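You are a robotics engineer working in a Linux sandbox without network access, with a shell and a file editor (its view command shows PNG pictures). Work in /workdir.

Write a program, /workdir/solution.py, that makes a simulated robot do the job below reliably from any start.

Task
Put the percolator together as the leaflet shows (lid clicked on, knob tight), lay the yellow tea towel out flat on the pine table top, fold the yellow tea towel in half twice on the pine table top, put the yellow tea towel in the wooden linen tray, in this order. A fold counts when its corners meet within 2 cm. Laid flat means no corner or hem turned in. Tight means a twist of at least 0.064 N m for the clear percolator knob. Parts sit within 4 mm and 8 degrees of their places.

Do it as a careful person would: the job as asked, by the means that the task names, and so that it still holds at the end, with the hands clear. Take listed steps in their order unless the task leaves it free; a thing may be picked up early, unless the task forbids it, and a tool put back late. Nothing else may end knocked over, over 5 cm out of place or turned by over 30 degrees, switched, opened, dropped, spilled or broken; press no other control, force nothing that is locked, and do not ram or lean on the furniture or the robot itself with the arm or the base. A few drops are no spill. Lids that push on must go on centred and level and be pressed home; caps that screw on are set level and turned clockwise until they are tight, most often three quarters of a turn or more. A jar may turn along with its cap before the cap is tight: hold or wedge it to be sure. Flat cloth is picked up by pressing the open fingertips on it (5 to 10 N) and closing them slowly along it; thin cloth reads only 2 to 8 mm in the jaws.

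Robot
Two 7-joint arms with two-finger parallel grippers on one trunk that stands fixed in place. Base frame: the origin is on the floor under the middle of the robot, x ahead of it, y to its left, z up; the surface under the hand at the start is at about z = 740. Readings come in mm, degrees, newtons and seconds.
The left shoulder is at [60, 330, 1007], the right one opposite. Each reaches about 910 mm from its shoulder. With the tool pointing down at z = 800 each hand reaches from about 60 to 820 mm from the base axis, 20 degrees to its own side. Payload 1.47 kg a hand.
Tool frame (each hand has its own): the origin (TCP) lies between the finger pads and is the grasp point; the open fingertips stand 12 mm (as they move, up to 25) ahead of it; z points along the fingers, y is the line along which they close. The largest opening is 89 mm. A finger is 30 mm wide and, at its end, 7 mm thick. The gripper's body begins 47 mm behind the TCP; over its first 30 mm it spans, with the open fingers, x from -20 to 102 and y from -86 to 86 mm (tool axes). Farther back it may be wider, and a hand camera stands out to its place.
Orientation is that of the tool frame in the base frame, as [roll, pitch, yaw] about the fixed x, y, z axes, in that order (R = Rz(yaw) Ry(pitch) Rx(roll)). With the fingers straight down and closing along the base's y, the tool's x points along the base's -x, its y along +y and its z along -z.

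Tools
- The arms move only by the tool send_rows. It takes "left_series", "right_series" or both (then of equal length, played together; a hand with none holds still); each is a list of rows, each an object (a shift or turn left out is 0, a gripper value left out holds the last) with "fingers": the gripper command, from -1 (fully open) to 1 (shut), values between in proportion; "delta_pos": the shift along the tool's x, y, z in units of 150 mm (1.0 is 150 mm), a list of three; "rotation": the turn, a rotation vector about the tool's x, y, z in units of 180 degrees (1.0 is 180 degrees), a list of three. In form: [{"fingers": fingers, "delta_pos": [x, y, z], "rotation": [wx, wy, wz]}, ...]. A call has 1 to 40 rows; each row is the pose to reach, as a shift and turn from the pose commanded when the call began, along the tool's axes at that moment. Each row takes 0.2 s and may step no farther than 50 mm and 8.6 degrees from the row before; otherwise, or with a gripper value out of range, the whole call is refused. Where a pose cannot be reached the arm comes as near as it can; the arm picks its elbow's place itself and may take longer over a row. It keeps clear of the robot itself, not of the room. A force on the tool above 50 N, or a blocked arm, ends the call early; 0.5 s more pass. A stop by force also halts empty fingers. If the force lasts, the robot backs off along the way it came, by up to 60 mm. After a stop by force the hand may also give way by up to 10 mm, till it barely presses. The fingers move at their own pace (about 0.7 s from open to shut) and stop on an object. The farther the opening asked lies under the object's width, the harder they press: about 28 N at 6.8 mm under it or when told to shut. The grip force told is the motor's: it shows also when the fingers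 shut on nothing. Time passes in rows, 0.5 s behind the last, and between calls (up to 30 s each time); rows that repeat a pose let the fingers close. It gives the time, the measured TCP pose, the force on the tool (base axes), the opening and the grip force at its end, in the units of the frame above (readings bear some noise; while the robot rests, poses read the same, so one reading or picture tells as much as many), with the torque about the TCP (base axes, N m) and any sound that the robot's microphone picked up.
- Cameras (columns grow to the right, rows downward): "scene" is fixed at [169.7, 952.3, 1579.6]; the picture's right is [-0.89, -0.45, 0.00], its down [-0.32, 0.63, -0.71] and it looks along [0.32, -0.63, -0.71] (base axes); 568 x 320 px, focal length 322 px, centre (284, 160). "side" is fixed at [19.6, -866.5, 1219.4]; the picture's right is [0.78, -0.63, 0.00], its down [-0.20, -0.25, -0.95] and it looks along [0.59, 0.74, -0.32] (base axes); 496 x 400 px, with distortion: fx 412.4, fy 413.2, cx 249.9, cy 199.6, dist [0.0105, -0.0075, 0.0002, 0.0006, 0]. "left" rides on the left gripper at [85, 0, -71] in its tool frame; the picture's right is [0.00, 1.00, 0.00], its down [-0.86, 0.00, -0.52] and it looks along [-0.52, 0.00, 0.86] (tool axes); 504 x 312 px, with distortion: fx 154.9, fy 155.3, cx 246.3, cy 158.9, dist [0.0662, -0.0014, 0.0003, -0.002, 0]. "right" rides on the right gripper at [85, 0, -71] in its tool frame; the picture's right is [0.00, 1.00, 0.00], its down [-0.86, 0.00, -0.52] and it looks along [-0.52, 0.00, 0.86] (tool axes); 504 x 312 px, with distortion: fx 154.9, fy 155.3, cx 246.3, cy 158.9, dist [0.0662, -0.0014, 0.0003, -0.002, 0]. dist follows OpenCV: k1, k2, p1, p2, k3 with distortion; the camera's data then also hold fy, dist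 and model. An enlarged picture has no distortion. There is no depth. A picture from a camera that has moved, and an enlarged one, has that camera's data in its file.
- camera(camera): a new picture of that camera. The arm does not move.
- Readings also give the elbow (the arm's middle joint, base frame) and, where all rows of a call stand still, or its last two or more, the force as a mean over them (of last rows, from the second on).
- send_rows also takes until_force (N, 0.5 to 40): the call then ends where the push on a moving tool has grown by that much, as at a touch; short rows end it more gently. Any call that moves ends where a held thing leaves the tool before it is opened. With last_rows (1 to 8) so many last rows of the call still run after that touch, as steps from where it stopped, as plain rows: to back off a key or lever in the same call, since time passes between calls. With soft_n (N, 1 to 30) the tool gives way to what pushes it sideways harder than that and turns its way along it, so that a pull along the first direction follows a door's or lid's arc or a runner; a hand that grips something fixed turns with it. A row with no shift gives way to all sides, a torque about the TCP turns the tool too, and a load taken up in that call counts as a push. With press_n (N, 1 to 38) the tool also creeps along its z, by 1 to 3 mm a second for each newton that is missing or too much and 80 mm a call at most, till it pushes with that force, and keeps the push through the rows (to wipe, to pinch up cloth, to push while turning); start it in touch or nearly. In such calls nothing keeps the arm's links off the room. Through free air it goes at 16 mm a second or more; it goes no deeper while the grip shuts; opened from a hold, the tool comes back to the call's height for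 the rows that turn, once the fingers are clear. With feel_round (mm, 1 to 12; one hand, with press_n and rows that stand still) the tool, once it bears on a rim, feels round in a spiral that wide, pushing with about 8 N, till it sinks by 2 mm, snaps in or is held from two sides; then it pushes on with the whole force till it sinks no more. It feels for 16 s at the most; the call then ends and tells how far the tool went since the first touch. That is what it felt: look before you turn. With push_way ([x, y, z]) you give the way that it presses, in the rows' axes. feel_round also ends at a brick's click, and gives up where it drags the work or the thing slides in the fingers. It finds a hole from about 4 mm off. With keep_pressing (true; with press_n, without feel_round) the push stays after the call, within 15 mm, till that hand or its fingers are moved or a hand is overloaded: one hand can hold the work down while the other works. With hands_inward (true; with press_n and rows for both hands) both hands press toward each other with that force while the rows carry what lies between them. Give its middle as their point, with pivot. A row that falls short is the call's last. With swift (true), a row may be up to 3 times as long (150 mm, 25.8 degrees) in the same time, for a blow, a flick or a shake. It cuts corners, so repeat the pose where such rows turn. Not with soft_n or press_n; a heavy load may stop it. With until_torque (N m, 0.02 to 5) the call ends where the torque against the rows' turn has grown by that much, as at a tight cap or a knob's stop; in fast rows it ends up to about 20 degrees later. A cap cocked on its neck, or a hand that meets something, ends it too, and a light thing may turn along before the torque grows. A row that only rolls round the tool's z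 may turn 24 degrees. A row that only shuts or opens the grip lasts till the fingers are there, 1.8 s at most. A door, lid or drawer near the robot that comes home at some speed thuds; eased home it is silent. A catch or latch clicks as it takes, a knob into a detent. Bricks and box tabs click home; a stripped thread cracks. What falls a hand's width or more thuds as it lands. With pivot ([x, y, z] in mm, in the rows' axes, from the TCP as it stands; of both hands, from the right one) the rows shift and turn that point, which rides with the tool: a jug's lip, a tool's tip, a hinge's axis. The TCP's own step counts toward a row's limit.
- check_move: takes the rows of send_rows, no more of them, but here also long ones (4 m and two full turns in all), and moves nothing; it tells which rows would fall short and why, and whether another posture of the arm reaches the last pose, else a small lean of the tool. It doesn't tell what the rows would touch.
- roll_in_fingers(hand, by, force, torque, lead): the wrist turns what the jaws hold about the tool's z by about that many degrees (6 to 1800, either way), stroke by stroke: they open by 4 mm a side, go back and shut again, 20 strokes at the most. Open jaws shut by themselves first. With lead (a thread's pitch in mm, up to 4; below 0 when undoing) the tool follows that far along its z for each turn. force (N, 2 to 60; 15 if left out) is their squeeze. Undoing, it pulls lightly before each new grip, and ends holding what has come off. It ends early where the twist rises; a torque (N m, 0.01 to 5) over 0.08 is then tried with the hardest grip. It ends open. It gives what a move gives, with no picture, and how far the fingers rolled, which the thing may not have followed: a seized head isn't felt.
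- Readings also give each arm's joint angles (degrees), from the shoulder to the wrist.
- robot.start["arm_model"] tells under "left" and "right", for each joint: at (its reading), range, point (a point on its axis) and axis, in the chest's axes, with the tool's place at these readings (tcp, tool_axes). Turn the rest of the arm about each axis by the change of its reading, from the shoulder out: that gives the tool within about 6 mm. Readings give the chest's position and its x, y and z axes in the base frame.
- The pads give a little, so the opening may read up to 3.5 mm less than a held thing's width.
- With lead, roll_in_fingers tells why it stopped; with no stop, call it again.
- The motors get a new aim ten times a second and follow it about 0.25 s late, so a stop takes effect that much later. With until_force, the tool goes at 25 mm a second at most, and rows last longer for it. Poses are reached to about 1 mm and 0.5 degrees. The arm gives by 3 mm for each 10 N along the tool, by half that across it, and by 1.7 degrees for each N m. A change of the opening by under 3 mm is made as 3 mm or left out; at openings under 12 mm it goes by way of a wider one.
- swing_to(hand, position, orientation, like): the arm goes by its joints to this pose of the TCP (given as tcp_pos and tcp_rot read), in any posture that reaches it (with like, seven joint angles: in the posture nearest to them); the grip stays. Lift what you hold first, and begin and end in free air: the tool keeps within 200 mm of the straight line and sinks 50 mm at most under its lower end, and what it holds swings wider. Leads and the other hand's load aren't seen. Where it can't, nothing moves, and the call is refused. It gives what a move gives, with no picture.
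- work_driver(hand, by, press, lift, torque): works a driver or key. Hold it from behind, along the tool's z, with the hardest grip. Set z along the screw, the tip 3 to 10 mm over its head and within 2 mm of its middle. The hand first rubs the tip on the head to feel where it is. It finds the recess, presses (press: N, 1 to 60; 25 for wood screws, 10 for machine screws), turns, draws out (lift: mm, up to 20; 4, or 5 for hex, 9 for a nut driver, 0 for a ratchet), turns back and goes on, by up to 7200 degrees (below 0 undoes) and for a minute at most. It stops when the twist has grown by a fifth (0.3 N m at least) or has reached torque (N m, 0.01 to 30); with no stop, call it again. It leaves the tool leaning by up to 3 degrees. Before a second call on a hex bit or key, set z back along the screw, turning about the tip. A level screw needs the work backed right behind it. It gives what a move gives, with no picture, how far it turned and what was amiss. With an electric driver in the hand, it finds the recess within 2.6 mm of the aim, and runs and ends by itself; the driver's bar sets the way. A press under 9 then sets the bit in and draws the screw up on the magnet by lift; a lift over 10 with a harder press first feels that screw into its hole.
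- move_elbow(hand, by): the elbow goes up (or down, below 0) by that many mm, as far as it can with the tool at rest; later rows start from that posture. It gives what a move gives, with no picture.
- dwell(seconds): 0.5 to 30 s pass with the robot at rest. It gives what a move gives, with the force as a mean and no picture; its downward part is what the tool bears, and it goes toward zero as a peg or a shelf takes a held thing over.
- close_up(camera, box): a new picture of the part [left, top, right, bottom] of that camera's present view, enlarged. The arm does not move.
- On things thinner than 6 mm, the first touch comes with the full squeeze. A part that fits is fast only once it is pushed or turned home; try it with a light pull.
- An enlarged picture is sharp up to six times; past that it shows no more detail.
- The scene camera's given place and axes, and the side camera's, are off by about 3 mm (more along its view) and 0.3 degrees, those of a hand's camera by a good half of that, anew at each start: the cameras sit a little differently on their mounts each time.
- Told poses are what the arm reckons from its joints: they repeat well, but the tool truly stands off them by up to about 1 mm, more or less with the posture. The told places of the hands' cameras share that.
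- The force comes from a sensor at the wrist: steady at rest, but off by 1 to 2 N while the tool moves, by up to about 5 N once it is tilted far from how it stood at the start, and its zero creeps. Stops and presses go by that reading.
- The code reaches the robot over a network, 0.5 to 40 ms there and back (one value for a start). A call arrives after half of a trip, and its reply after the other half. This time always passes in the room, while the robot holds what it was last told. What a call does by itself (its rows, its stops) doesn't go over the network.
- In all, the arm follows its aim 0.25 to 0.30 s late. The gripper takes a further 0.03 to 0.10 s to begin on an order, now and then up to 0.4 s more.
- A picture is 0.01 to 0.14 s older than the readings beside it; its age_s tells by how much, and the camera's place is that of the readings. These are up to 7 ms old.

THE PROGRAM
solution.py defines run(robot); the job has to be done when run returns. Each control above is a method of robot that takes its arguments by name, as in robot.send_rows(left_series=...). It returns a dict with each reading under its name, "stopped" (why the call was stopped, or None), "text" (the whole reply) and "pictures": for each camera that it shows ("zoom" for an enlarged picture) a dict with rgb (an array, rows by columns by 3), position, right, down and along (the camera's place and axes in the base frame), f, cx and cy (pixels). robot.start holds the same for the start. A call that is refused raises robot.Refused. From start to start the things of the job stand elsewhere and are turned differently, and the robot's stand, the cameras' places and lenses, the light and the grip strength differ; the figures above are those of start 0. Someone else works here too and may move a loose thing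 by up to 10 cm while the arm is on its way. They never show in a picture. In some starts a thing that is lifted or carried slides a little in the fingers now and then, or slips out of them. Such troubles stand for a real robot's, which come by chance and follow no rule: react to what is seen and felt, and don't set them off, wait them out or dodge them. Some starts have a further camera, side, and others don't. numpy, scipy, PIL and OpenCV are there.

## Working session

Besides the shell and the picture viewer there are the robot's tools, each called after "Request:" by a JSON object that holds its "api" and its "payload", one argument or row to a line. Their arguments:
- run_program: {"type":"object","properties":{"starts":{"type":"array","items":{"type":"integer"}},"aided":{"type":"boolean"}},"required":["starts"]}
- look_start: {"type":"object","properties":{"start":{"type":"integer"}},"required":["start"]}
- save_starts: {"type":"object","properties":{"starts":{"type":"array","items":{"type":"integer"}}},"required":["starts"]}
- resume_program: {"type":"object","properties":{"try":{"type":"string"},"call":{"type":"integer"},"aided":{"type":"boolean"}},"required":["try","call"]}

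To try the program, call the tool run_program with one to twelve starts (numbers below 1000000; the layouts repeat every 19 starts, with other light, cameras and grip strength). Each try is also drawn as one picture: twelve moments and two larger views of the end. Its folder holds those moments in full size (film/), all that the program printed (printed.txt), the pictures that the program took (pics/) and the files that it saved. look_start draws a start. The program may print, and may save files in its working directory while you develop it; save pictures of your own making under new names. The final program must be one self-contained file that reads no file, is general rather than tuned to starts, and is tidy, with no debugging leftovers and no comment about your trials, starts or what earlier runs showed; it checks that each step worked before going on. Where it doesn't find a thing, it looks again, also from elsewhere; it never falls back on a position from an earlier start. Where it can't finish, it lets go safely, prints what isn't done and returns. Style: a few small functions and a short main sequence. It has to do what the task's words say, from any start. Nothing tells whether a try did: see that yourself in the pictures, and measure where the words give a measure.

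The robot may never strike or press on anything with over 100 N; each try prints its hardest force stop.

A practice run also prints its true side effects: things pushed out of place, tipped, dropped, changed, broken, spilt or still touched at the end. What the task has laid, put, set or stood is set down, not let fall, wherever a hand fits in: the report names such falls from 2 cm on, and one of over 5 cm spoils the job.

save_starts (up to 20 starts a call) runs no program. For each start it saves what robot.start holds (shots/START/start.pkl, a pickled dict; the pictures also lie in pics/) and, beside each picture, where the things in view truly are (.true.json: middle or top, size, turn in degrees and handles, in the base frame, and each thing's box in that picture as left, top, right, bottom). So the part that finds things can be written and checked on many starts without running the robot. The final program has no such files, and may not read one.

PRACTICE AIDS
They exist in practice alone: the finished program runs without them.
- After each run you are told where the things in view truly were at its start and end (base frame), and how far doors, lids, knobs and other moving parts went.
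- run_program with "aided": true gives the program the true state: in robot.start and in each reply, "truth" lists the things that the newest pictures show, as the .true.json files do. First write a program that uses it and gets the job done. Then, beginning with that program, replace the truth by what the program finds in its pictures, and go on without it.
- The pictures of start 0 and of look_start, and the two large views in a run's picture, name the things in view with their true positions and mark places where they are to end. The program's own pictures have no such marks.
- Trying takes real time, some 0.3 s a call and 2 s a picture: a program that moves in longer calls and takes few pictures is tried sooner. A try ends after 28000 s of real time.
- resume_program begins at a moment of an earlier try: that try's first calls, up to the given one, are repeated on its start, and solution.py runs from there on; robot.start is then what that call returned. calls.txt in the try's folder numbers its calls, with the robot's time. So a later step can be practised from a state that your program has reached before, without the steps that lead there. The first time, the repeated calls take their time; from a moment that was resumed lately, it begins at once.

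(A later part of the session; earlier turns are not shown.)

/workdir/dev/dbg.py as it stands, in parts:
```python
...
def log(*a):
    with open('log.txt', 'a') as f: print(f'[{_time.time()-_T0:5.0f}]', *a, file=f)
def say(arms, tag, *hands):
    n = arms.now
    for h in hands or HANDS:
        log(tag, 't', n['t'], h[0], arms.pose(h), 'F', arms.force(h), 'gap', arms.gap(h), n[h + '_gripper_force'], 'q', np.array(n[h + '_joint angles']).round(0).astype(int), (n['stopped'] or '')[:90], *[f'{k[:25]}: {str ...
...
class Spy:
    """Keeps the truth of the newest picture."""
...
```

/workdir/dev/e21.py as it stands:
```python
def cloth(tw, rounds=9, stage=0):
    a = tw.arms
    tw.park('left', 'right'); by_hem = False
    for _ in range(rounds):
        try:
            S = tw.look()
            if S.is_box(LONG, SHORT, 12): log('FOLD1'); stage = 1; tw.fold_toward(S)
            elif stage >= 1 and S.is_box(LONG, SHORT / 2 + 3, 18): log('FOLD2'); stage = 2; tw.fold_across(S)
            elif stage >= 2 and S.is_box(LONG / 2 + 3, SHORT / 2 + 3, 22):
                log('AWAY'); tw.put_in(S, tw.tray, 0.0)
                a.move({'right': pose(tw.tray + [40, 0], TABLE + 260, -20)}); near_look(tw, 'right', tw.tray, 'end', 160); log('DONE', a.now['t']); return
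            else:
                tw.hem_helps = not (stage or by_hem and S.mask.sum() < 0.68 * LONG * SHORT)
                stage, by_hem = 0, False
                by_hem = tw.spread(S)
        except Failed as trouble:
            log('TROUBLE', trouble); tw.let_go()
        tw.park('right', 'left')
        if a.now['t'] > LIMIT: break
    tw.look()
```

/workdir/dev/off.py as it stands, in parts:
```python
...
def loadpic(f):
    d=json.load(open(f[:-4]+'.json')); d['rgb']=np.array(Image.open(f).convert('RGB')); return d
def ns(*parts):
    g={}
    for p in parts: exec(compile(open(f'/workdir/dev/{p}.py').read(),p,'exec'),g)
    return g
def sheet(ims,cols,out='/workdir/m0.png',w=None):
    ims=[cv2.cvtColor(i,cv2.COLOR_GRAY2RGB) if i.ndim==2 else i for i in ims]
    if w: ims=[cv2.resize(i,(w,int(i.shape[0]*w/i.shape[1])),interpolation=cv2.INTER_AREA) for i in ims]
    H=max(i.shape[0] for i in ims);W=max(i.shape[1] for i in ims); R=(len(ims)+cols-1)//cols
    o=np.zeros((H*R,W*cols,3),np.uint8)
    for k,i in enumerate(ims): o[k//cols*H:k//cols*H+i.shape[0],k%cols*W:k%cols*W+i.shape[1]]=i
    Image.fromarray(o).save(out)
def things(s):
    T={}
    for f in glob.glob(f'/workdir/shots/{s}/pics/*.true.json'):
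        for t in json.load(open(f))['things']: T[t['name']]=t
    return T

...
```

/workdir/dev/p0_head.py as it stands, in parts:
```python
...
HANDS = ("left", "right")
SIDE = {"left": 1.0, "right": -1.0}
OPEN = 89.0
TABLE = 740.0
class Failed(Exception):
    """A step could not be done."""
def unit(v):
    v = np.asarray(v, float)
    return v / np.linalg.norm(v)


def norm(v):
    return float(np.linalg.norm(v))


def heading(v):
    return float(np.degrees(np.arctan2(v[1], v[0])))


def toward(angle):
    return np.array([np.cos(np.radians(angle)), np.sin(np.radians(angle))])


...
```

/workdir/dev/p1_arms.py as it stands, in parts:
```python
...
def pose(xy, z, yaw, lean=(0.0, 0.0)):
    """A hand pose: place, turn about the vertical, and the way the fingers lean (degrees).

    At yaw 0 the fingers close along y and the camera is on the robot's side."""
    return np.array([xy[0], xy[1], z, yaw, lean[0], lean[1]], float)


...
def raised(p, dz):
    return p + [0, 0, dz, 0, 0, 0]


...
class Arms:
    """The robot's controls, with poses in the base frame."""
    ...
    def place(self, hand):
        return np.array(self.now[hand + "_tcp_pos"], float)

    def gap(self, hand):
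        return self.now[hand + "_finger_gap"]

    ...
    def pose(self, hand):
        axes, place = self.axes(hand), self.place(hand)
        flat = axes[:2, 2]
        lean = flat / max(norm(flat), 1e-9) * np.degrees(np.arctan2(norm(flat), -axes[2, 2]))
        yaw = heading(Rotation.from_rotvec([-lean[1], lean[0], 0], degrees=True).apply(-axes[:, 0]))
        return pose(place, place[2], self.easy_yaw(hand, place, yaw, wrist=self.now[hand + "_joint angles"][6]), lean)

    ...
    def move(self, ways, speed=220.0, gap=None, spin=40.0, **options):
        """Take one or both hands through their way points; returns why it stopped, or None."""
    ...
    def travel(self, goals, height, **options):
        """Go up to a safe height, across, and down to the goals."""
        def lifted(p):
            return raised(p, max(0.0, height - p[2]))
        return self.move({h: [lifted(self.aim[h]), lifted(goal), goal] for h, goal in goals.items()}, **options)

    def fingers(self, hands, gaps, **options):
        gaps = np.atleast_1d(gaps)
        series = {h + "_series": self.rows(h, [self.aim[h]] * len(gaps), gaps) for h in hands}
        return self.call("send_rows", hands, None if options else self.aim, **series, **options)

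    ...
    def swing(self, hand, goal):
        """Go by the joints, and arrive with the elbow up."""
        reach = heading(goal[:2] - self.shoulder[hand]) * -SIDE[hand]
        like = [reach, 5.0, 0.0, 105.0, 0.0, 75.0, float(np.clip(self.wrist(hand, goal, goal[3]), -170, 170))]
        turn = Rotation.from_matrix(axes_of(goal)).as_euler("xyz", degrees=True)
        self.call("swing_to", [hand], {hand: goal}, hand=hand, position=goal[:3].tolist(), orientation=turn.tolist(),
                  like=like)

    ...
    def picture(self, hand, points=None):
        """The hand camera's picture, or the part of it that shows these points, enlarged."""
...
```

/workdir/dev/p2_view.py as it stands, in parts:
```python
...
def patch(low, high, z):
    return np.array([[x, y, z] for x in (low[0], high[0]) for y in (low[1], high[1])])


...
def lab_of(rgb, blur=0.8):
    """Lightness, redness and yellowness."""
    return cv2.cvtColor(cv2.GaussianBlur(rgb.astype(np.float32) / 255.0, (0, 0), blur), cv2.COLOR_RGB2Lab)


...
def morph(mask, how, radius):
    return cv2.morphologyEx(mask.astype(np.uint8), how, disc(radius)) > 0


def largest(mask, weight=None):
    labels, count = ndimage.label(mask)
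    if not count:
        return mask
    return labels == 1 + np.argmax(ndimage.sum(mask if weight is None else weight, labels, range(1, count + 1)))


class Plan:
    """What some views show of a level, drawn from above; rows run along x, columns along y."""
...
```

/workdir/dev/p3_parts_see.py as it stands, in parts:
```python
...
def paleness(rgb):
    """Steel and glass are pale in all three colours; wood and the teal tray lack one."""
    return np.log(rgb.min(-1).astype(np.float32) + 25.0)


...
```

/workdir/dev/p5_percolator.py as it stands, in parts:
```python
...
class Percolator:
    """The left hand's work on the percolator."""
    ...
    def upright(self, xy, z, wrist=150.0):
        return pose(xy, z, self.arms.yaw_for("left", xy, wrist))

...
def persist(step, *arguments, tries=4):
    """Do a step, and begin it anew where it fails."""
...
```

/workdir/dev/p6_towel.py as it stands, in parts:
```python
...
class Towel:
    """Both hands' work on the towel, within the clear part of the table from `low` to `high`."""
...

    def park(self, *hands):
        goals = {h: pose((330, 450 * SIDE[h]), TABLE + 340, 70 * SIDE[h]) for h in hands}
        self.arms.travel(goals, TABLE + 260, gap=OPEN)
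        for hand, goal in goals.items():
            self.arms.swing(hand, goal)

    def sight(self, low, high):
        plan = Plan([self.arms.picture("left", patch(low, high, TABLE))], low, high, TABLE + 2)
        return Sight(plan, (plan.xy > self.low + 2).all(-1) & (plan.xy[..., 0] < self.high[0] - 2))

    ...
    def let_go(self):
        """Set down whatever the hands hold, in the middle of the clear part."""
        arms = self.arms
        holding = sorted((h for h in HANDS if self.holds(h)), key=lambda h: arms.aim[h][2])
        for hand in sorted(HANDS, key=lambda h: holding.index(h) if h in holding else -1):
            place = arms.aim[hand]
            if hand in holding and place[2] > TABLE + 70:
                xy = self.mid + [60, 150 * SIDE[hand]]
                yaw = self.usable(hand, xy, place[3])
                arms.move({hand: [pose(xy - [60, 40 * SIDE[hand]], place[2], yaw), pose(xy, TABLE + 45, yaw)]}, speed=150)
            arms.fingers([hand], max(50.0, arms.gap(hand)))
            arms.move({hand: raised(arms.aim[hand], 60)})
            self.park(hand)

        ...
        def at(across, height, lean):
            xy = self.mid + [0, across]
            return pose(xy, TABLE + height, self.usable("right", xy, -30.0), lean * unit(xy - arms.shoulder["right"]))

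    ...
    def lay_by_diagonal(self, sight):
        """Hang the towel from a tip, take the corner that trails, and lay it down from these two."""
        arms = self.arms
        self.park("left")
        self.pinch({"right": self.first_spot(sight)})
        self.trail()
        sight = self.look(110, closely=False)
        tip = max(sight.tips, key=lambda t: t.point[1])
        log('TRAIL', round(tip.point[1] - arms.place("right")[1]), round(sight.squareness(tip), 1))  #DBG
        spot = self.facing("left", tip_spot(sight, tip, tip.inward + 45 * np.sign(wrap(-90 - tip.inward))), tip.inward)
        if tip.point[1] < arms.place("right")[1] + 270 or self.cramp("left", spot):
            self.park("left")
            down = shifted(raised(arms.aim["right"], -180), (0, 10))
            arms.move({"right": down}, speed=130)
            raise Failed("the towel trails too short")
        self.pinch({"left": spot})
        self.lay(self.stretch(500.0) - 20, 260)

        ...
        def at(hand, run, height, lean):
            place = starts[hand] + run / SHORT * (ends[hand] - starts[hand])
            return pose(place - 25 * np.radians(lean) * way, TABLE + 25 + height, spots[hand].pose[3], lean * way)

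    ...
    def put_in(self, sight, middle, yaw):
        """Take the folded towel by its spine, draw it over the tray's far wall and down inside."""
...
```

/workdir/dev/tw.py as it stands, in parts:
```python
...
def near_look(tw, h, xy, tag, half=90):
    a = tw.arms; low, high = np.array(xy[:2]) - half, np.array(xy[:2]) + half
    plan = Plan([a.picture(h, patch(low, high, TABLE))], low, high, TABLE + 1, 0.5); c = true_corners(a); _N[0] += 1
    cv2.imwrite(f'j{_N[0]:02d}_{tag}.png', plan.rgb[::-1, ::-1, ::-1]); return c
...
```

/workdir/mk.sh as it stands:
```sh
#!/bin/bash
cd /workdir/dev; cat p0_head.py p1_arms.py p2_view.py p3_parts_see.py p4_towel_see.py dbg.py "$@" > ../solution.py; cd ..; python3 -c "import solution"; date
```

```bash
cd /workdir; cat ev.py; cat dev/off.py; cat dev/t9.py; ls; ls shots/0 shots/0/pics
```

```text
#!/usr/bin/env python3
# ev.py RUN [thumb width] [starts] : one line of events per start + montage m0.png of the plans
import sys,glob,re,cv2,numpy as np
w=int(sys.argv[2]) if len(sys.argv)>2 else 270; rows=[]; per=1900//w
for d in sorted(glob.glob(f'runs/{sys.argv[1]}_start*')):
    s=d.split('start')[1]
    if len(sys.argv)>3 and s not in sys.argv[3].split(','): continue
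    o=[]
    for l in open(d+'/log.txt'):
        l=l[8:].strip()
        if l.startswith('shut'): o.append(l.split()[3]+re.search(r'gap (\S+)',l).group(1))
        elif l.startswith('LOOK'): o.append('|'+l[4:].replace(' area ',' ').replace(' hems ',' ').replace(', ',' ').replace(' []',''))
        elif l.startswith('box'): o.append('<'+re.sub(r'\.\d|sizes|askew|stray|missing','',l[12:]).replace('  ',' ').replace('  ',' ').replace('[ ','[').strip()+'>')
        elif l.startswith('true'):
            c=np.array(eval(l[5:l.index('open')])); s2=np.sort(np.linalg.norm(c[:,None,:2]-c[None,:,:2],axis=2),axis=1)
            if 'open True' in l: o.append('{open}')
            elif s2[:,3].max()<60: o.append('{4:%d z%d}'%(s2[:,3].max(),np.ptp(c[:,2])))
            elif s2[:,1].max()<45 and s2[:,2].min()>300: o.append('{2:%d}'%s2[:,1].max())
        elif l.startswith('WIDTH'): o.append('W'+'/'.join(l.split()[1:4]))
        elif l[:3].isupper() and l[:3].isalpha(): o.append(re.sub(' +',' ',re.sub(r'array|[(),]|q \[.*?\]|\.\d|stopped in row|send_rows','',l))[:150].replace('the towel ','').replace('TROUBLE is','!').replace('[ ','['))
    print('==',s,' '.join(o))
    ims=[]
    for f in sorted(glob.glob(d+'/p[0-9]*.png')):
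        i=cv2.imread(f); k=min(w/i.shape[1],int(w*0.72)/i.shape[0],w/400); i=cv2.resize(i,None,fx=k,fy=k,interpolation=cv2.INTER_AREA)[:int(w*.72),:w]; i=cv2.copyMakeBorder(i,0,int(w*.72)-i.shape[0],0,w-i.shape[1],0,value=(70,70,70)); cv2.putText(i,s+':'+f.split('/')[-1][1:-4],(2,12),0,0.42,(0,0,0),1); ims.append(i)
    for k in range(0,len(ims),per): rows.append(np.hstack((ims[k:k+per]+[np.zeros_like(ims[0])]*per)[:per]))
if rows: cv2.imwrite('m0.png',np.vstack(rows))
import sys,json,glob,pickle,numpy as np,cv2
from PIL import Image
sys.path.insert(0,'/workdir')
def loadpic(f):
    d=json.load(open(f[:-4]+'.json')); d['rgb']=np.array(Image.open(f).convert('RGB')); return d
def ns(*parts):
    g={}
    for p in parts: exec(compile(open(f'/workdir/dev/{p}.py').read(),p,'exec'),g)
    return g
def sheet(ims,cols,out='/workdir/m0.png',w=None):
    ims=[cv2.cvtColor(i,cv2.COLOR_GRAY2RGB) if i.ndim==2 else i for i in ims]
    if w: ims=[cv2.resize(i,(w,int(i.shape[0]*w/i.shape[1])),interpolation=cv2.INTER_AREA) for i in ims]
    H=max(i.shape[0] for i in ims);W=max(i.shape[1] for i in ims); R=(len(ims)+cols-1)//cols
    o=np.zeros((H*R,W*cols,3),np.uint8)
    for k,i in enumerate(ims): o[k//cols*H:k//cols*H+i.shape[0],k%cols*W:k%cols*W+i.shape[1]]=i
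    Image.fromarray(o).save(out)
def things(s):
    T={}
    for f in glob.glob(f'/workdir/shots/{s}/pics/*.true.json'):
        for t in json.load(open(f))['things']: T[t['name']]=t
    return T

def loadq(f,g):
    d=np.load(f); P=g['Plan'].__new__(g['Plan']); P.rgb=d['rgb']; P.seen=d['seen']; P.low=d['low']; P.cell=1.0
    P.xy=np.stack(np.meshgrid(P.low[0]+np.arange(P.rgb.shape[0]),P.low[1]+np.arange(P.rgb.shape[1]),indexing='ij'),-1)
    z=d['zone']; return P,(P.xy[...,0]>z[0]+2)&(P.xy[...,0]<z[2]-2),d['true']
import sys; sys.path.insert(0,'/workdir/dev')
from off import *
for s in range(19):
    T=things(s); g=lambda n,k='centre':T[n].get(k) if n in T else [np.nan]*3; y=lambda n:T[n]['yaw']+90 if n in T else np.nan
    t=g('pine table top','top'); F=g('percolator leaflet'); D=g('draining tray'); P=g('percolator pot'); L=g('wooden linen tray'); W=g('yellow tea towel')
    a=np.radians(y('draining tray'))
    print(f"{s:2d} x0 {t[0]-405:.0f} y0 {t[1]:4.0f} | leaf {F[0]-96.5:.0f} {F[1]:4.0f} {y('percolator leaflet'):3.0f} | drain {D[1]-135*np.cos(a)-105*abs(np.sin(a)):4.0f} x {D[0]:.0f} | pot {P[0]:.0f} {P[1]:.0f} {y('percolator pot')-90:4.0f} | linen {L[0]:.0f} {L[1]:.0f} {y('wooden linen tray'):3.0f} | towel {W[0]:.0f} {W[1]:.0f}")
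cl.sh
dev
ev.py
lg.sh
m0.png
m1.png
mk.sh
pics
runs
shots
solution.py
start0
truth_all.txt
shots/0:
pics
start.pkl

shots/0/pics:
000_left.json
000_left.png
000_left.true.json
000_right.json
000_right.png
000_right.true.json
000_scene.json
000_scene.png
000_scene.true.json
000_side.json
000_side.png
000_side.true.json
```

```bash
cd /workdir
cat > dev/t11.py <<'E'
import sys; sys.path.insert(0,'/workdir/dev')
from off import *
g=ns('p0_head','p1_arms','p2_view')
ims=[]
for s in map(int,sys.argv[1].split(',')):
    V=[g['View'](loadpic(f'/workdir/shots/{s}/pics/000_{c}.png'),0) for c in ('left','right')]
    P=g['Plan'](V,(120,-760),(900,560),740,2.0)
    ims.append(P.rgb[::-1,::-1]); print(s,V[0].eye.round(),V[1].eye.round())
sheet(ims,3)
E
python3 dev/t11.py 0,1,2,3,5,7,8,13,14; python3 dev/t9.py
```

```text
0 [ 324.  342. 1138.] [ 376.  -37. 1102.]
1 [ 325.  387. 1143.] [ 377.  -24. 1133.]
2 [ 332.  198. 1153.] [ 292. -107. 1188.]
3 [ 256.  194. 1194.] [ 303.  -54. 1202.]
5 [ 360.  496. 1191.] [3.780e+02 1.000e+00 1.159e+03]
7 [ 309.  242. 1133.] [ 298.  -79. 1134.]
8 [ 312.  240. 1128.] [ 291. -111. 1154.]
13 [ 241.  214. 1204.] [ 303.  -53. 1132.]
14 [ 158.  685. 1141.] [ 378.  -19. 1162.]
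 0 x0 265 y0   98 | leaf 674   98   0 | drain  275 x 415 | pot 642 453 -110 | linen 506 -154  -2 | towel 495 66
 1 x0 nan y0  nan | leaf 564  111  -5 | drain  263 x 343 | pot 595 433  -15 | linen 448 -256   8 | towel 445 68
 2 x0 215 y0  -52 | leaf nan  nan nan | drain   81 x 373 | pot 570 303   85 | linen 427 -305  24 | towel 436 -98
 3 x0 265 y0   -2 | leaf nan  nan nan | drain  164 x 406 | pot 641 378  130 | linen nan nan nan | towel 508 -11
 4 x0 265 y0   -2 | leaf 670  -23  -1 | drain  171 x 387 | pot 597 314  -53 | linen 485 -324   5 | towel 431 -59
 5 x0 215 y0   98 | leaf 618  105   1 | drain  281 x 341 | pot 557 432  156 | linen 436 -236  -4 | towel 452 87
 6 x0 215 y0  -52 | leaf 590  -55  -2 | drain  128 x 343 | pot 581 331  137 | linen 396 -347   4 | towel 452 -98
 7 x0 215 y0   -2 | leaf 600  -21  -3 | drain  144 x 343 | pot 583 284  156 | linen 399 -338  -8 | towel 450 -7
 8 x0 215 y0   -2 | leaf 594   -3   4 | drain  172 x 340 | pot 560 366    5 | linen 447 -363  -1 | towel 485 4
 9 x0 215 y0   -2 | leaf 580   32  -3 | drain  144 x 358 | pot 585 344    6 | linen 409 -358   2 | towel 461 15
10 x0 215 y0   -2 | leaf 604  -25  -2 | drain  155 x 349 | pot 586 320 -130 | linen 379 -332   5 | towel 428 -73
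11 x0 215 y0   98 | leaf 616   83  -1 | drain  245 x 373 | pot 592 484   75 | linen 406 -227   0 | towel 403 50
12 x0 215 y0   -2 | leaf 624   -2   0 | drain  198 x 344 | pot 561 339  -48 | linen 452 -253   7 | towel 452 -18
13 x0 215 y0   48 | leaf 624   48   0 | drain  220 x 346 | pot 539 284  103 | linen 421 -290  -7 | towel 446 49
14 x0 215 y0   98 | leaf 574  143  10 | drain  269 x 378 | pot 592 458  -95 | linen 430 -255  -7 | towel 423 42
15 x0 265 y0   -2 | leaf nan  nan nan | drain  121 x 405 | pot 606 266   86 | linen 463 -290  11 | towel 463 -31
16 x0 215 y0   -2 | leaf 624   -2   0 | drain  195 x 345 | pot 595 311  -80 | linen 416 -283 -26 | towel 385 -25
17 x0 215 y0   48 | leaf 600   47  -3 | drain  243 x 337 | pot 551 424  -40 | linen 386 -236  -6 | towel 483 62
18 x0 nan y0  nan | leaf 570  105   8 | drain  268 x 344 | pot 590 469 -137 | linen 378 -229  -2 | towel 401 71
```

View /workdir/m0.png

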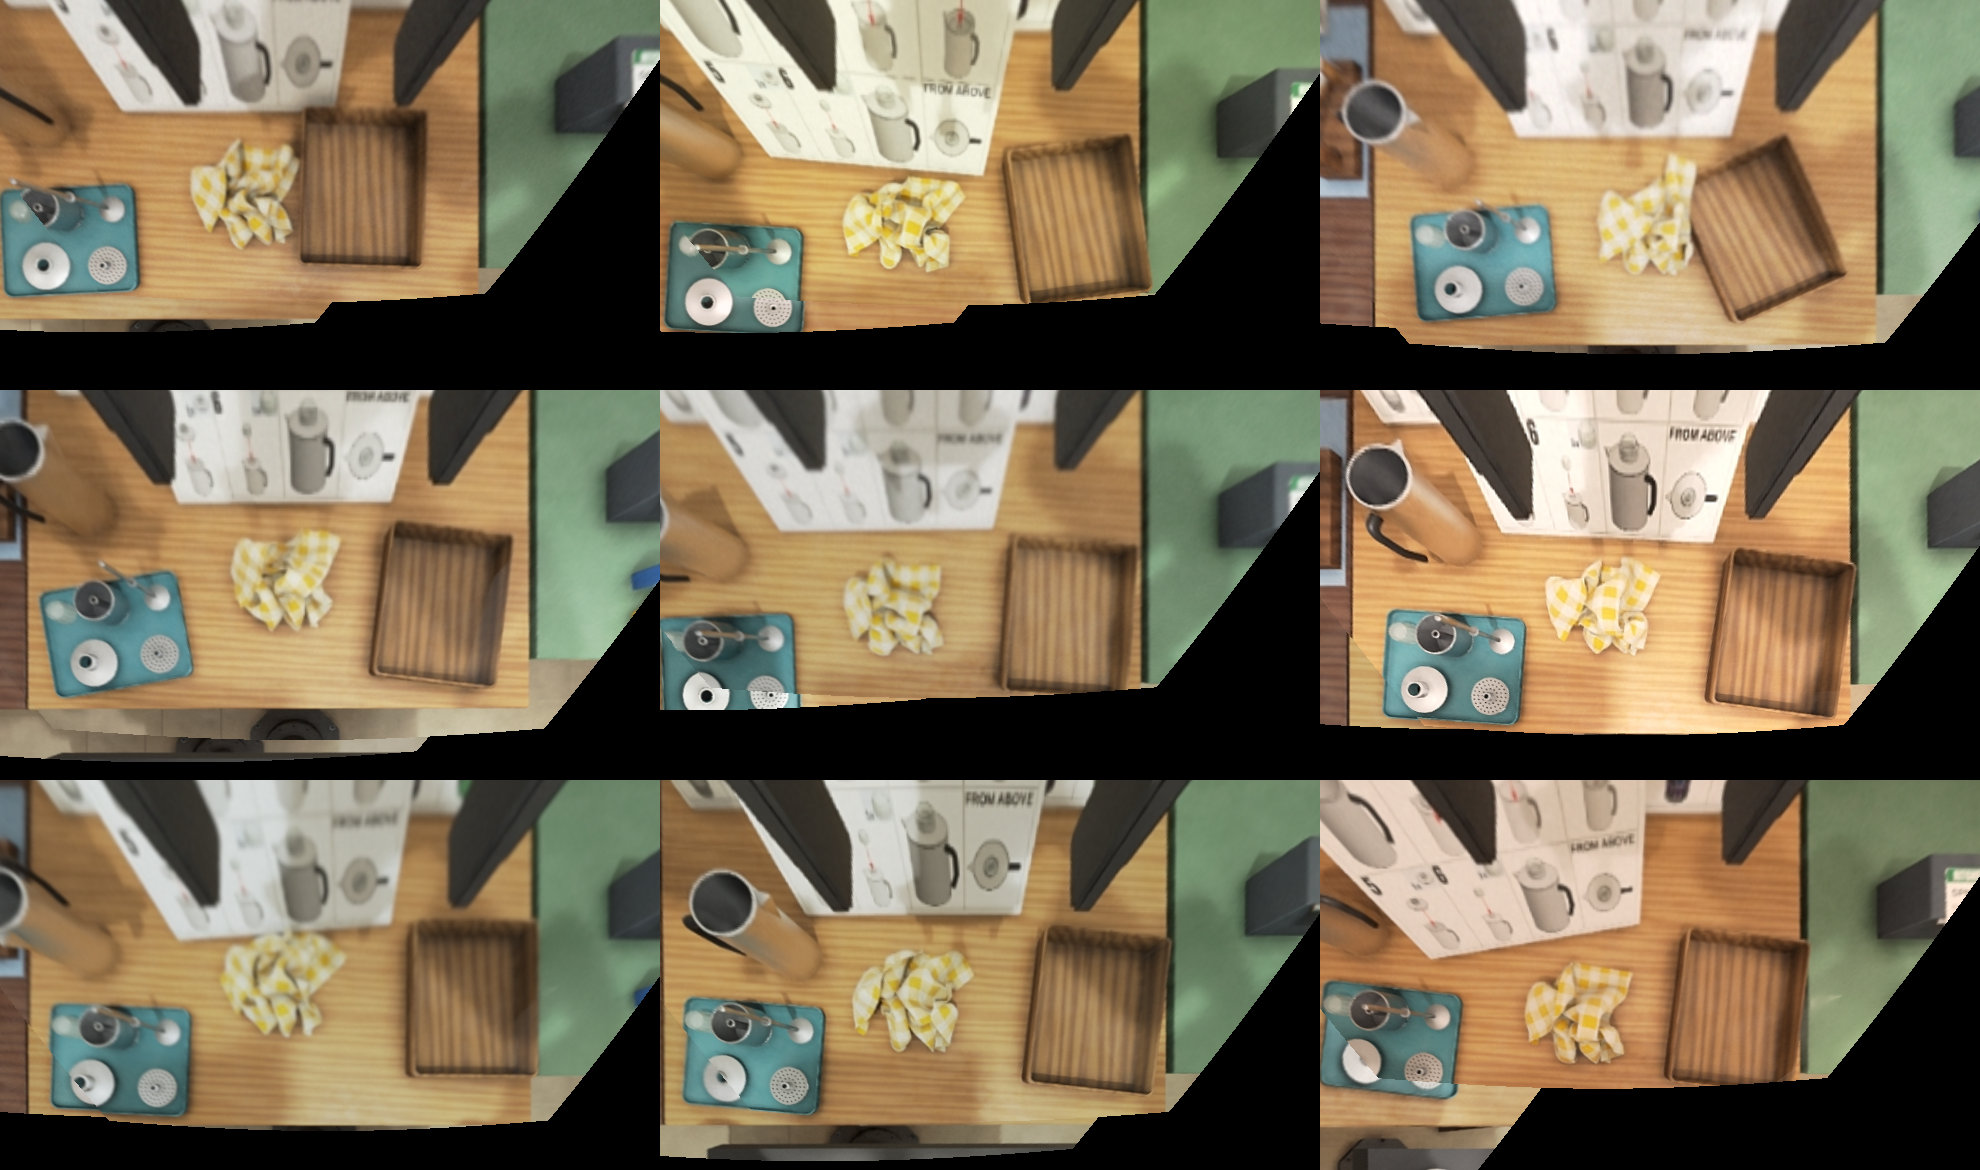

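```bash
cd /workdir; cat > dev/p7_room.py <<'E'
# ---------------------------------------------------------------- making room

TRAY_LENGTH, TRAY_WIDTH, TRAY_RIM = 285.0, 225.0, TABLE + 45.0
Room = collections.namedtuple("Room", "front right drainer foot leaflet_yaw")


def rectangle(length, width):
    """A closed line that runs clockwise."""
    return np.array([[1, 1], [1, -1], [-1, -1], [-1, 1], [1, 1]]) * [length / 2, width / 2]


def placed(points, middle, yaw):
    return middle + points @ np.array([toward(yaw), toward(yaw + 90)])


def best_match(plan, tone, lines, yaws):
    """Where lines with the higher tone on their left suit the plan best: (score up to 1, middle, yaw)."""
    slope = np.array(np.gradient(cv2.GaussianBlur(tone, (0, 0), 0.8)))
    slope *= morph(plan.seen, cv2.MORPH_ERODE, 3) / (np.hypot(*slope) + 0.03)
    edges = [edge for line in lines for edge in zip(line, line[1:])]
    points = np.concatenate([np.linspace(a, b, int(norm(b - a))) for a, b in edges]) / plan.cell
    normals = np.concatenate([[toward(heading(b - a) + 90)] * int(norm(b - a)) for a, b in edges])
    margin = int(np.linalg.norm(points, axis=1).max()) + 1
    found = []
    for yaw in yaws:
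        stencil = np.zeros((2 * margin + 1, 2 * margin + 1, 2), np.float32)
        np.add.at(stencil, tuple(np.rint(placed(points, margin, yaw)).astype(int).T), placed(normals, 0, yaw) / len(points))
        scores = sum(cv2.filter2D(slope[k], -1, stencil[..., k], borderType=cv2.BORDER_CONSTANT) for k in (0, 1))
        found.append((scores.max(), plan.xy.reshape(-1, 2)[scores.argmax()], yaw))
    return max(found, key=lambda match: match[0])


def steepest(plan, tone, axis):
    """Where the tone rises most along x (axis 0) or y (axis 1)."""
    across = np.ma.median(np.ma.array(tone, mask=~plan.seen), axis=1 - axis).filled(np.nan)
    rise = np.nan_to_num(ndimage.gaussian_filter1d(across, 1.5, order=1, mode="nearest"))
    if rise.max() < 1.2:
        raise Failed("the table's edge was not found")
    log('   edge', axis, round(rise.max(), 1))  #DBG
    return plan.low[axis] + plan.cell * rise.argmax()


def see_room(view):
    """The table's front and right edges, the draining tray's right end, and the middle of the leaflet's foot."""
    plan = Plan([view], (140, -350), (340, 150), TABLE, 2.0)
    front = steepest(plan, lab_of(plan.rgb)[..., 1:].sum(-1), 0)
    plan = Plan([view], (front + 100, -650), (front + 520, -300), TABLE, 2.0)
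    right = steepest(plan, lab_of(plan.rgb)[..., 1], 1)
    plan = Plan([view], (front, right + 200), (front + 400, 480), TABLE + 8, 2.0)
    _, red, yellow = np.moveaxis(lab_of(plan.rgb), -1, 0)
    teal = largest(morph((red < -7) & (yellow < 18), cv2.MORPH_OPEN, 3))
    if teal.sum() < 1500:
        raise Failed("the draining tray was not found")
    drainer = plan.xy[teal][:, 1].min()
    plan = Plan([view], (front + 260, right + 150), (front + 560, right + 850), TABLE, 2.0)
    score, foot, yaw = best_match(plan, paleness(plan.rgb), [np.array([[0, 210], [0, -210]])], np.arange(-25.0, 25.0))
    log('   leaflet', round(score, 2), 'teal', teal.sum())  #DBG
    if score < 0.35:
        raise Failed("the leaflet was not found")
    return Room(front, right, drainer, foot, yaw)


def see_tray(view, low, high):
    """The linen tray's rim is darker than the table, and the walls inside are darker again."""
    plan = Plan([view], low, high, TRAY_RIM, 2.0)
    lines = [rectangle(TRAY_LENGTH - less, TRAY_WIDTH - less) for less in (0, 12)]
    return best_match(plan, np.log(plan.rgb.mean(-1, dtype=np.float32) + 25), lines, np.arange(-45.0, 45.0))
E
cat > dev/t12.py <<'E'
import sys; sys.path.insert(0,'/workdir/dev')
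from off import *
import time
g=ns('p0_head','p1_arms','p2_view','p3_parts_see','p7_room'); g['log']=lambda *a:print(*a,end=' ')
np.set_printoptions(precision=0,suppress=True)
for s in range(20):
    T=things(s); V=g['View'](loadpic(f'/workdir/shots/{s}/pics/000_right.png'),0)
    t0=time.time(); sc,m,y=g['see_tray'](V,(200,-650),(750,50)); L=T.get('wooden linen tray')
    print(s,'tray',round(sc,2),(m-L['centre'][:2], round(y-L['yaw']-90,1)) if L else (m,y),round(time.time()-t0,1), T['pine table top']['yaw'] if 'pine table top' in T else '')
E
python3 dev/t12.py; ls runs/040_start2/pics | head -30
```

```text
0 tray 0.51 (array([-2.,  4.]), np.float64(0.0)) 1.1 90.0
1 tray 0.45 (array([ 6., 22.]), np.float64(0.0)) 1.0 
2 tray 0.48 (array([-3., 15.]), np.float64(0.0)) 1.0 90.0
3 tray 0.52 (array([ 454., -288.]), np.float64(-6.0)) 1.0 90.0
4 tray 0.54 (array([-1., 18.]), np.float64(1.0)) 0.9 90.0
5 tray 0.44 (array([ 6., 16.]), np.float64(0.0)) 1.0 90.0
6 tray 0.55 (array([ 2., 19.]), np.float64(1.0)) 1.0 90.0
7 tray 0.56 (array([ 1., 18.]), np.float64(1.0)) 1.1 90.0
8 tray 0.54 (array([ 1., 17.]), np.float64(1.0)) 1.0 90.0
9 tray 0.51 (array([ 5., 22.]), np.float64(0.0)) 1.0 90.0
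10 tray 0.36 (array([-7., 16.]), np.float64(1.0)) 1.0 90.0
11 tray 0.37 (array([-8., 15.]), np.float64(0.0)) 1.0 90.0
12 tray 0.51 (array([-4., 11.]), np.float64(2.0)) 1.0 90.0
13 tray 0.59 (array([ 3., 16.]), np.float64(1.0)) 1.0 90.0
14 tray 0.44 (array([ 2., 17.]), np.float64(1.0)) 1.0 90.0
15 tray 0.53 (array([-5., 16.]), np.float64(1.0)) 1.0 90.0
16 tray 0.5 (array([-2., 19.]), np.float64(0.0)) 1.0 90.0
17 tray 0.6 (array([ 2., 14.]), np.float64(1.0)) 0.9 90.0
18 tray 0.34 (array([-6., 11.]), np.float64(1.0)) 0.9 
19 tray 0.53 (array([ 0., 14.]), np.float64(2.0)) 1.0 90.0
000_left.json
000_left.png
000_right.json
000_right.png
000_scene.json
000_scene.png
000_side.json
000_side.png
005_left.json
005_left.png
006_zoom.json
006_zoom.png
007_left.json
007_left.png
008_zoom.json
008_zoom.png
010_left.json
010_left.png
011_zoom.json
011_zoom.png
014_left.json
014_left.png
015_zoom.json
015_zoom.png
018_left.json
018_left.png
019_zoom.json
019_zoom.png
023_right.json
023_right.png
```

```bash
cd /workdir; cat >> dev/p7_room.py <<'E'


def park(arms, *hands):
    goals = {h: pose((330, 450 * SIDE[h]), TABLE + 340, 70 * SIDE[h]) for h in hands}
    arms.travel(goals, TABLE + 260, gap=OPEN)
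    for hand, goal in goals.items():
        arms.swing(hand, goal)


def survey(arms):
    """See how the table is laid out, and roughly where the linen tray stands."""
    for stand in ((400, 0), (370, 90), (440, -40), (350, 20)):
        arms.travel({"left": pose(stand, TABLE + 400, 0, (-10, 0))}, TABLE + 260, gap=OPEN)
        view = arms.picture("left", patch((140, -650), (780, 480), TABLE))
        try:
            room = see_room(view)
        except Failed as trouble:
            log('TROUBLE', trouble)  #DBG
            continue
        return room, see_tray(view, (room.front - 30, room.right - 100), (room.front + 520, room.drainer))[1]
    raise Failed("the things on the table were not all found")


def push_leaflet(arms, room, distance):
    """Push the leaflet back at its foot with the shut fingers of both hands."""
    def at(x, height):
        return {h: pose((x, room.foot[1] - 30 + 110 * SIDE[h]), TABLE + 32 + height, 20 * SIDE[h]) for h in HANDS}

    start, end = room.foot[0] - 140 * abs(toward(room.leaflet_yaw)[1]) - 30, room.foot[0] + distance - 13
    arms.travel(at(start, 55), TABLE + 210, gap=0)
    touched = arms.move(at(start, 0), speed=25, until_force=3)
    height = arms.place("left")[2] - TABLE - 27 if touched else 0.0
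    arms.move(at(start, height))
    arms.move(at(end + 0.5 * height, height), speed=25, until_force=20)
    arms.move(at(end - 20, 180))


class Tray:
    """The right hand's work on the linen tray."""

    def __init__(self, arms, near):
        self.arms, self.middle, self.yaw = arms, near, 0.0
        self.find()
        self.home = self.middle, self.yaw

    def find(self):
        """Measure its place from straight above; returns the picture."""
        for shift in ((0, 0), (0, 0), (0, 150), (0, 0), (60, -120), (0, 0)):
            near = self.middle + shift
            out = unit(near - self.arms.shoulder["right"])
            self.arms.travel({"right": pose(near - 59 * out, TABLE + 310, heading(out) - 180, 18 * out)}, TABLE + 260, gap=OPEN)
            view = self.arms.picture("right", patch(near - 240, near + 240, TRAY_RIM))
            score, middle, yaw = see_tray(view, near - 260, near + 260)
            log('TRAY', round(score, 2), middle, yaw, *[np.r_[middle - t['centre'][:2], yaw - t['yaw'] - 90] for t in self.arms.robot.seen if 'linen' in t['name']])  #DBG
            if score > 0.33:
                self.middle, self.yaw = middle, yaw
                if norm(middle - near) < 45:
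                    return view
        raise Failed("the linen tray was not found")

    def drag(self, middle, yaw):
        """Slide it by its right wall; returns whether the hand had hold of that."""
        arms = self.arms
        start, end = (pose(xy + (TRAY_WIDTH / 2 - 3) * toward(turn - 90), TRAY_RIM + 6, turn - 180)
                      for xy, turn in ((self.middle, self.yaw), (middle, yaw)))
        arms.travel({"right": raised(start, 32)}, TABLE + 200, gap=34)
        arms.move({"right": start}, speed=25, until_force=5)
        held = arms.place("right")[2] < start[2] + 6
        if held:
            arms.fingers(["right"], 0)
            held = 2 < arms.gap("right") < 10
        say(arms, 'wall', 'right')  #DBG
        if held:
            arms.move({"right": end}, speed=80)
            self.middle = middle
        arms.fingers(["right"], 30)
        arms.move({"right": raised(arms.aim["right"], 60)}, speed=100)
        return held

    def slide(self, middle, yaw, first=False):
        """Bring it to this place. On the first slide, its home is where the hand truly took it from."""
        for _ in range(5):
            held = self.drag(middle, yaw)
            self.find()
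            if first and not held:
                self.home = self.middle, self.yaw
            elif first and norm(self.middle - middle) > 25:
                self.home = self.home[0] + self.middle - middle, self.home[1]
            first = first and not held
            if norm(self.middle - middle) < 15 and abs(self.yaw - yaw) < 6:
                return
        raise Failed("the linen tray could not be slid to its place")


def make_room(arms, pot):
    """Slide the linen tray aside; returns it, and the corners of the part of the table that is then clear."""
    park(arms, "left", "right")
    room, near = survey(arms)
    room_truth(arms, room)  #DBG
    park(arms, "left")
    left = min(room.drainer, pot[1] - 145)
    right = max(left - 590, room.right + 35)
    tray = Tray(arms, near)
    tray.slide(np.array([room.front + 180, right - TRAY_WIDTH / 2]), 0.0, first=True)
    park(arms, "right")
    short = max(room.front + 15, 270) + 372 - room.foot[0]
    if short > 5 or short + 210 * abs(toward(room.leaflet_yaw)[1]) > 15:
        push_leaflet(arms, room, np.clip(short, 3, 38))
        park(arms, "left", "right")
        room, _ = survey(arms)
        room_truth(arms, room)  #DBG
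    return tray, (room.front, right), (room.foot[0] - 210 * abs(toward(room.leaflet_yaw)[1]), left)
E
cat >> dev/tw.py <<'E'
def room_truth(a, room):
    T = {t['name']: t for t in a.robot.seen}; o = []
    if 'pine table top' in T: t = T['pine table top']['top']; o += [room.front - t[0] + 405, room.right - t[1] + 497]
    if 'draining tray' in T: D = T['draining tray']; g = np.radians(D['yaw'] + 90); o += ['drain', room.drainer - (D['centre'][1] - 135 * np.cos(g) - 105 * abs(np.sin(g)))]
    if 'percolator leaflet' in T: F = T['percolator leaflet']; o += ['leaf', *(room.foot - F['centre'][:2] + 96.5 * toward(F['yaw'] + 90)), room.leaflet_yaw - F['yaw'] - 90, 'at', room.foot[0]]
    log('ROOM', *[k if isinstance(k, str) else round(k) for k in o])
E
python3 - <<'E'
import re
s=open('/workdir/dev/p6_towel.py').read()
a=s.index('    def park(self'); b=s.index('    def sight(')
s=s[:a]+s[b:]
s=s.replace('self.park(hand)','park(arms, hand)').replace('self.park("left")','park(arms, "left")')
open('/workdir/dev/p6_towel.py','w').write(s)
s=open('/workdir/dev/e21.py').read()
s=s.replace("tw.park('left', 'right'); by_hem = False","park(a, 'right'); by_hem = False").replace("tw.park('right', 'left')","park(a, 'right', 'left')")
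s=s.replace("""log('AWAY'); tw.put_in(S, tw.tray, 0.0)
                a.move({'right': pose(tw.tray + [40, 0], TABLE + 260, -20)}); near_look(tw, 'right', tw.tray, 'end', 160); log('DONE', a.now['t']); return""",
"""log('AWAY'); tray = tw.tray; tw.put_in(S, tray.middle, tray.yaw)
                tray.find(); near_look(tw, 'right', tray.middle, 'end', 160); log('DONE', a.now['t']); return""")
open('/workdir/dev/e21.py','w').write(s)
E
cat > dev/v.py <<'E'
F1 = 17.0; F2 = 16.0; BIAS = 3.0; BITE = 38.0; BITE2 = 42.0; LIMIT = 520; IN = (18, 151, 6, 6)
def run(robot):
    a = Arms(Spy(robot)); pc = Percolator(a); a.swing('left', pc.upright((400, 330), TABLE + 440)); persist(pc.calibrate)
    tray, low, high = make_room(a, pc.places['pot']); log('ZONE', np.r_[low, high], a.camera_shift['left'], a.now['t'])
    tw = Towel(a, low, high); tw.tray = tray
    if ROUNDS: cloth(tw, ROUNDS)
    park(a, 'left'); tray.find(); tray.slide(*tray.home); near_look(tw, 'right', tray.middle, 'home', 160); park(a, 'right')
E
echo 'ROUNDS = 0' > dev/r.py; ./mk.sh p5_percolator.py p6_towel.py p7_room.py tw.py e21.py v.py r.py
```

```text
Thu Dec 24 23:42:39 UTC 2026
```

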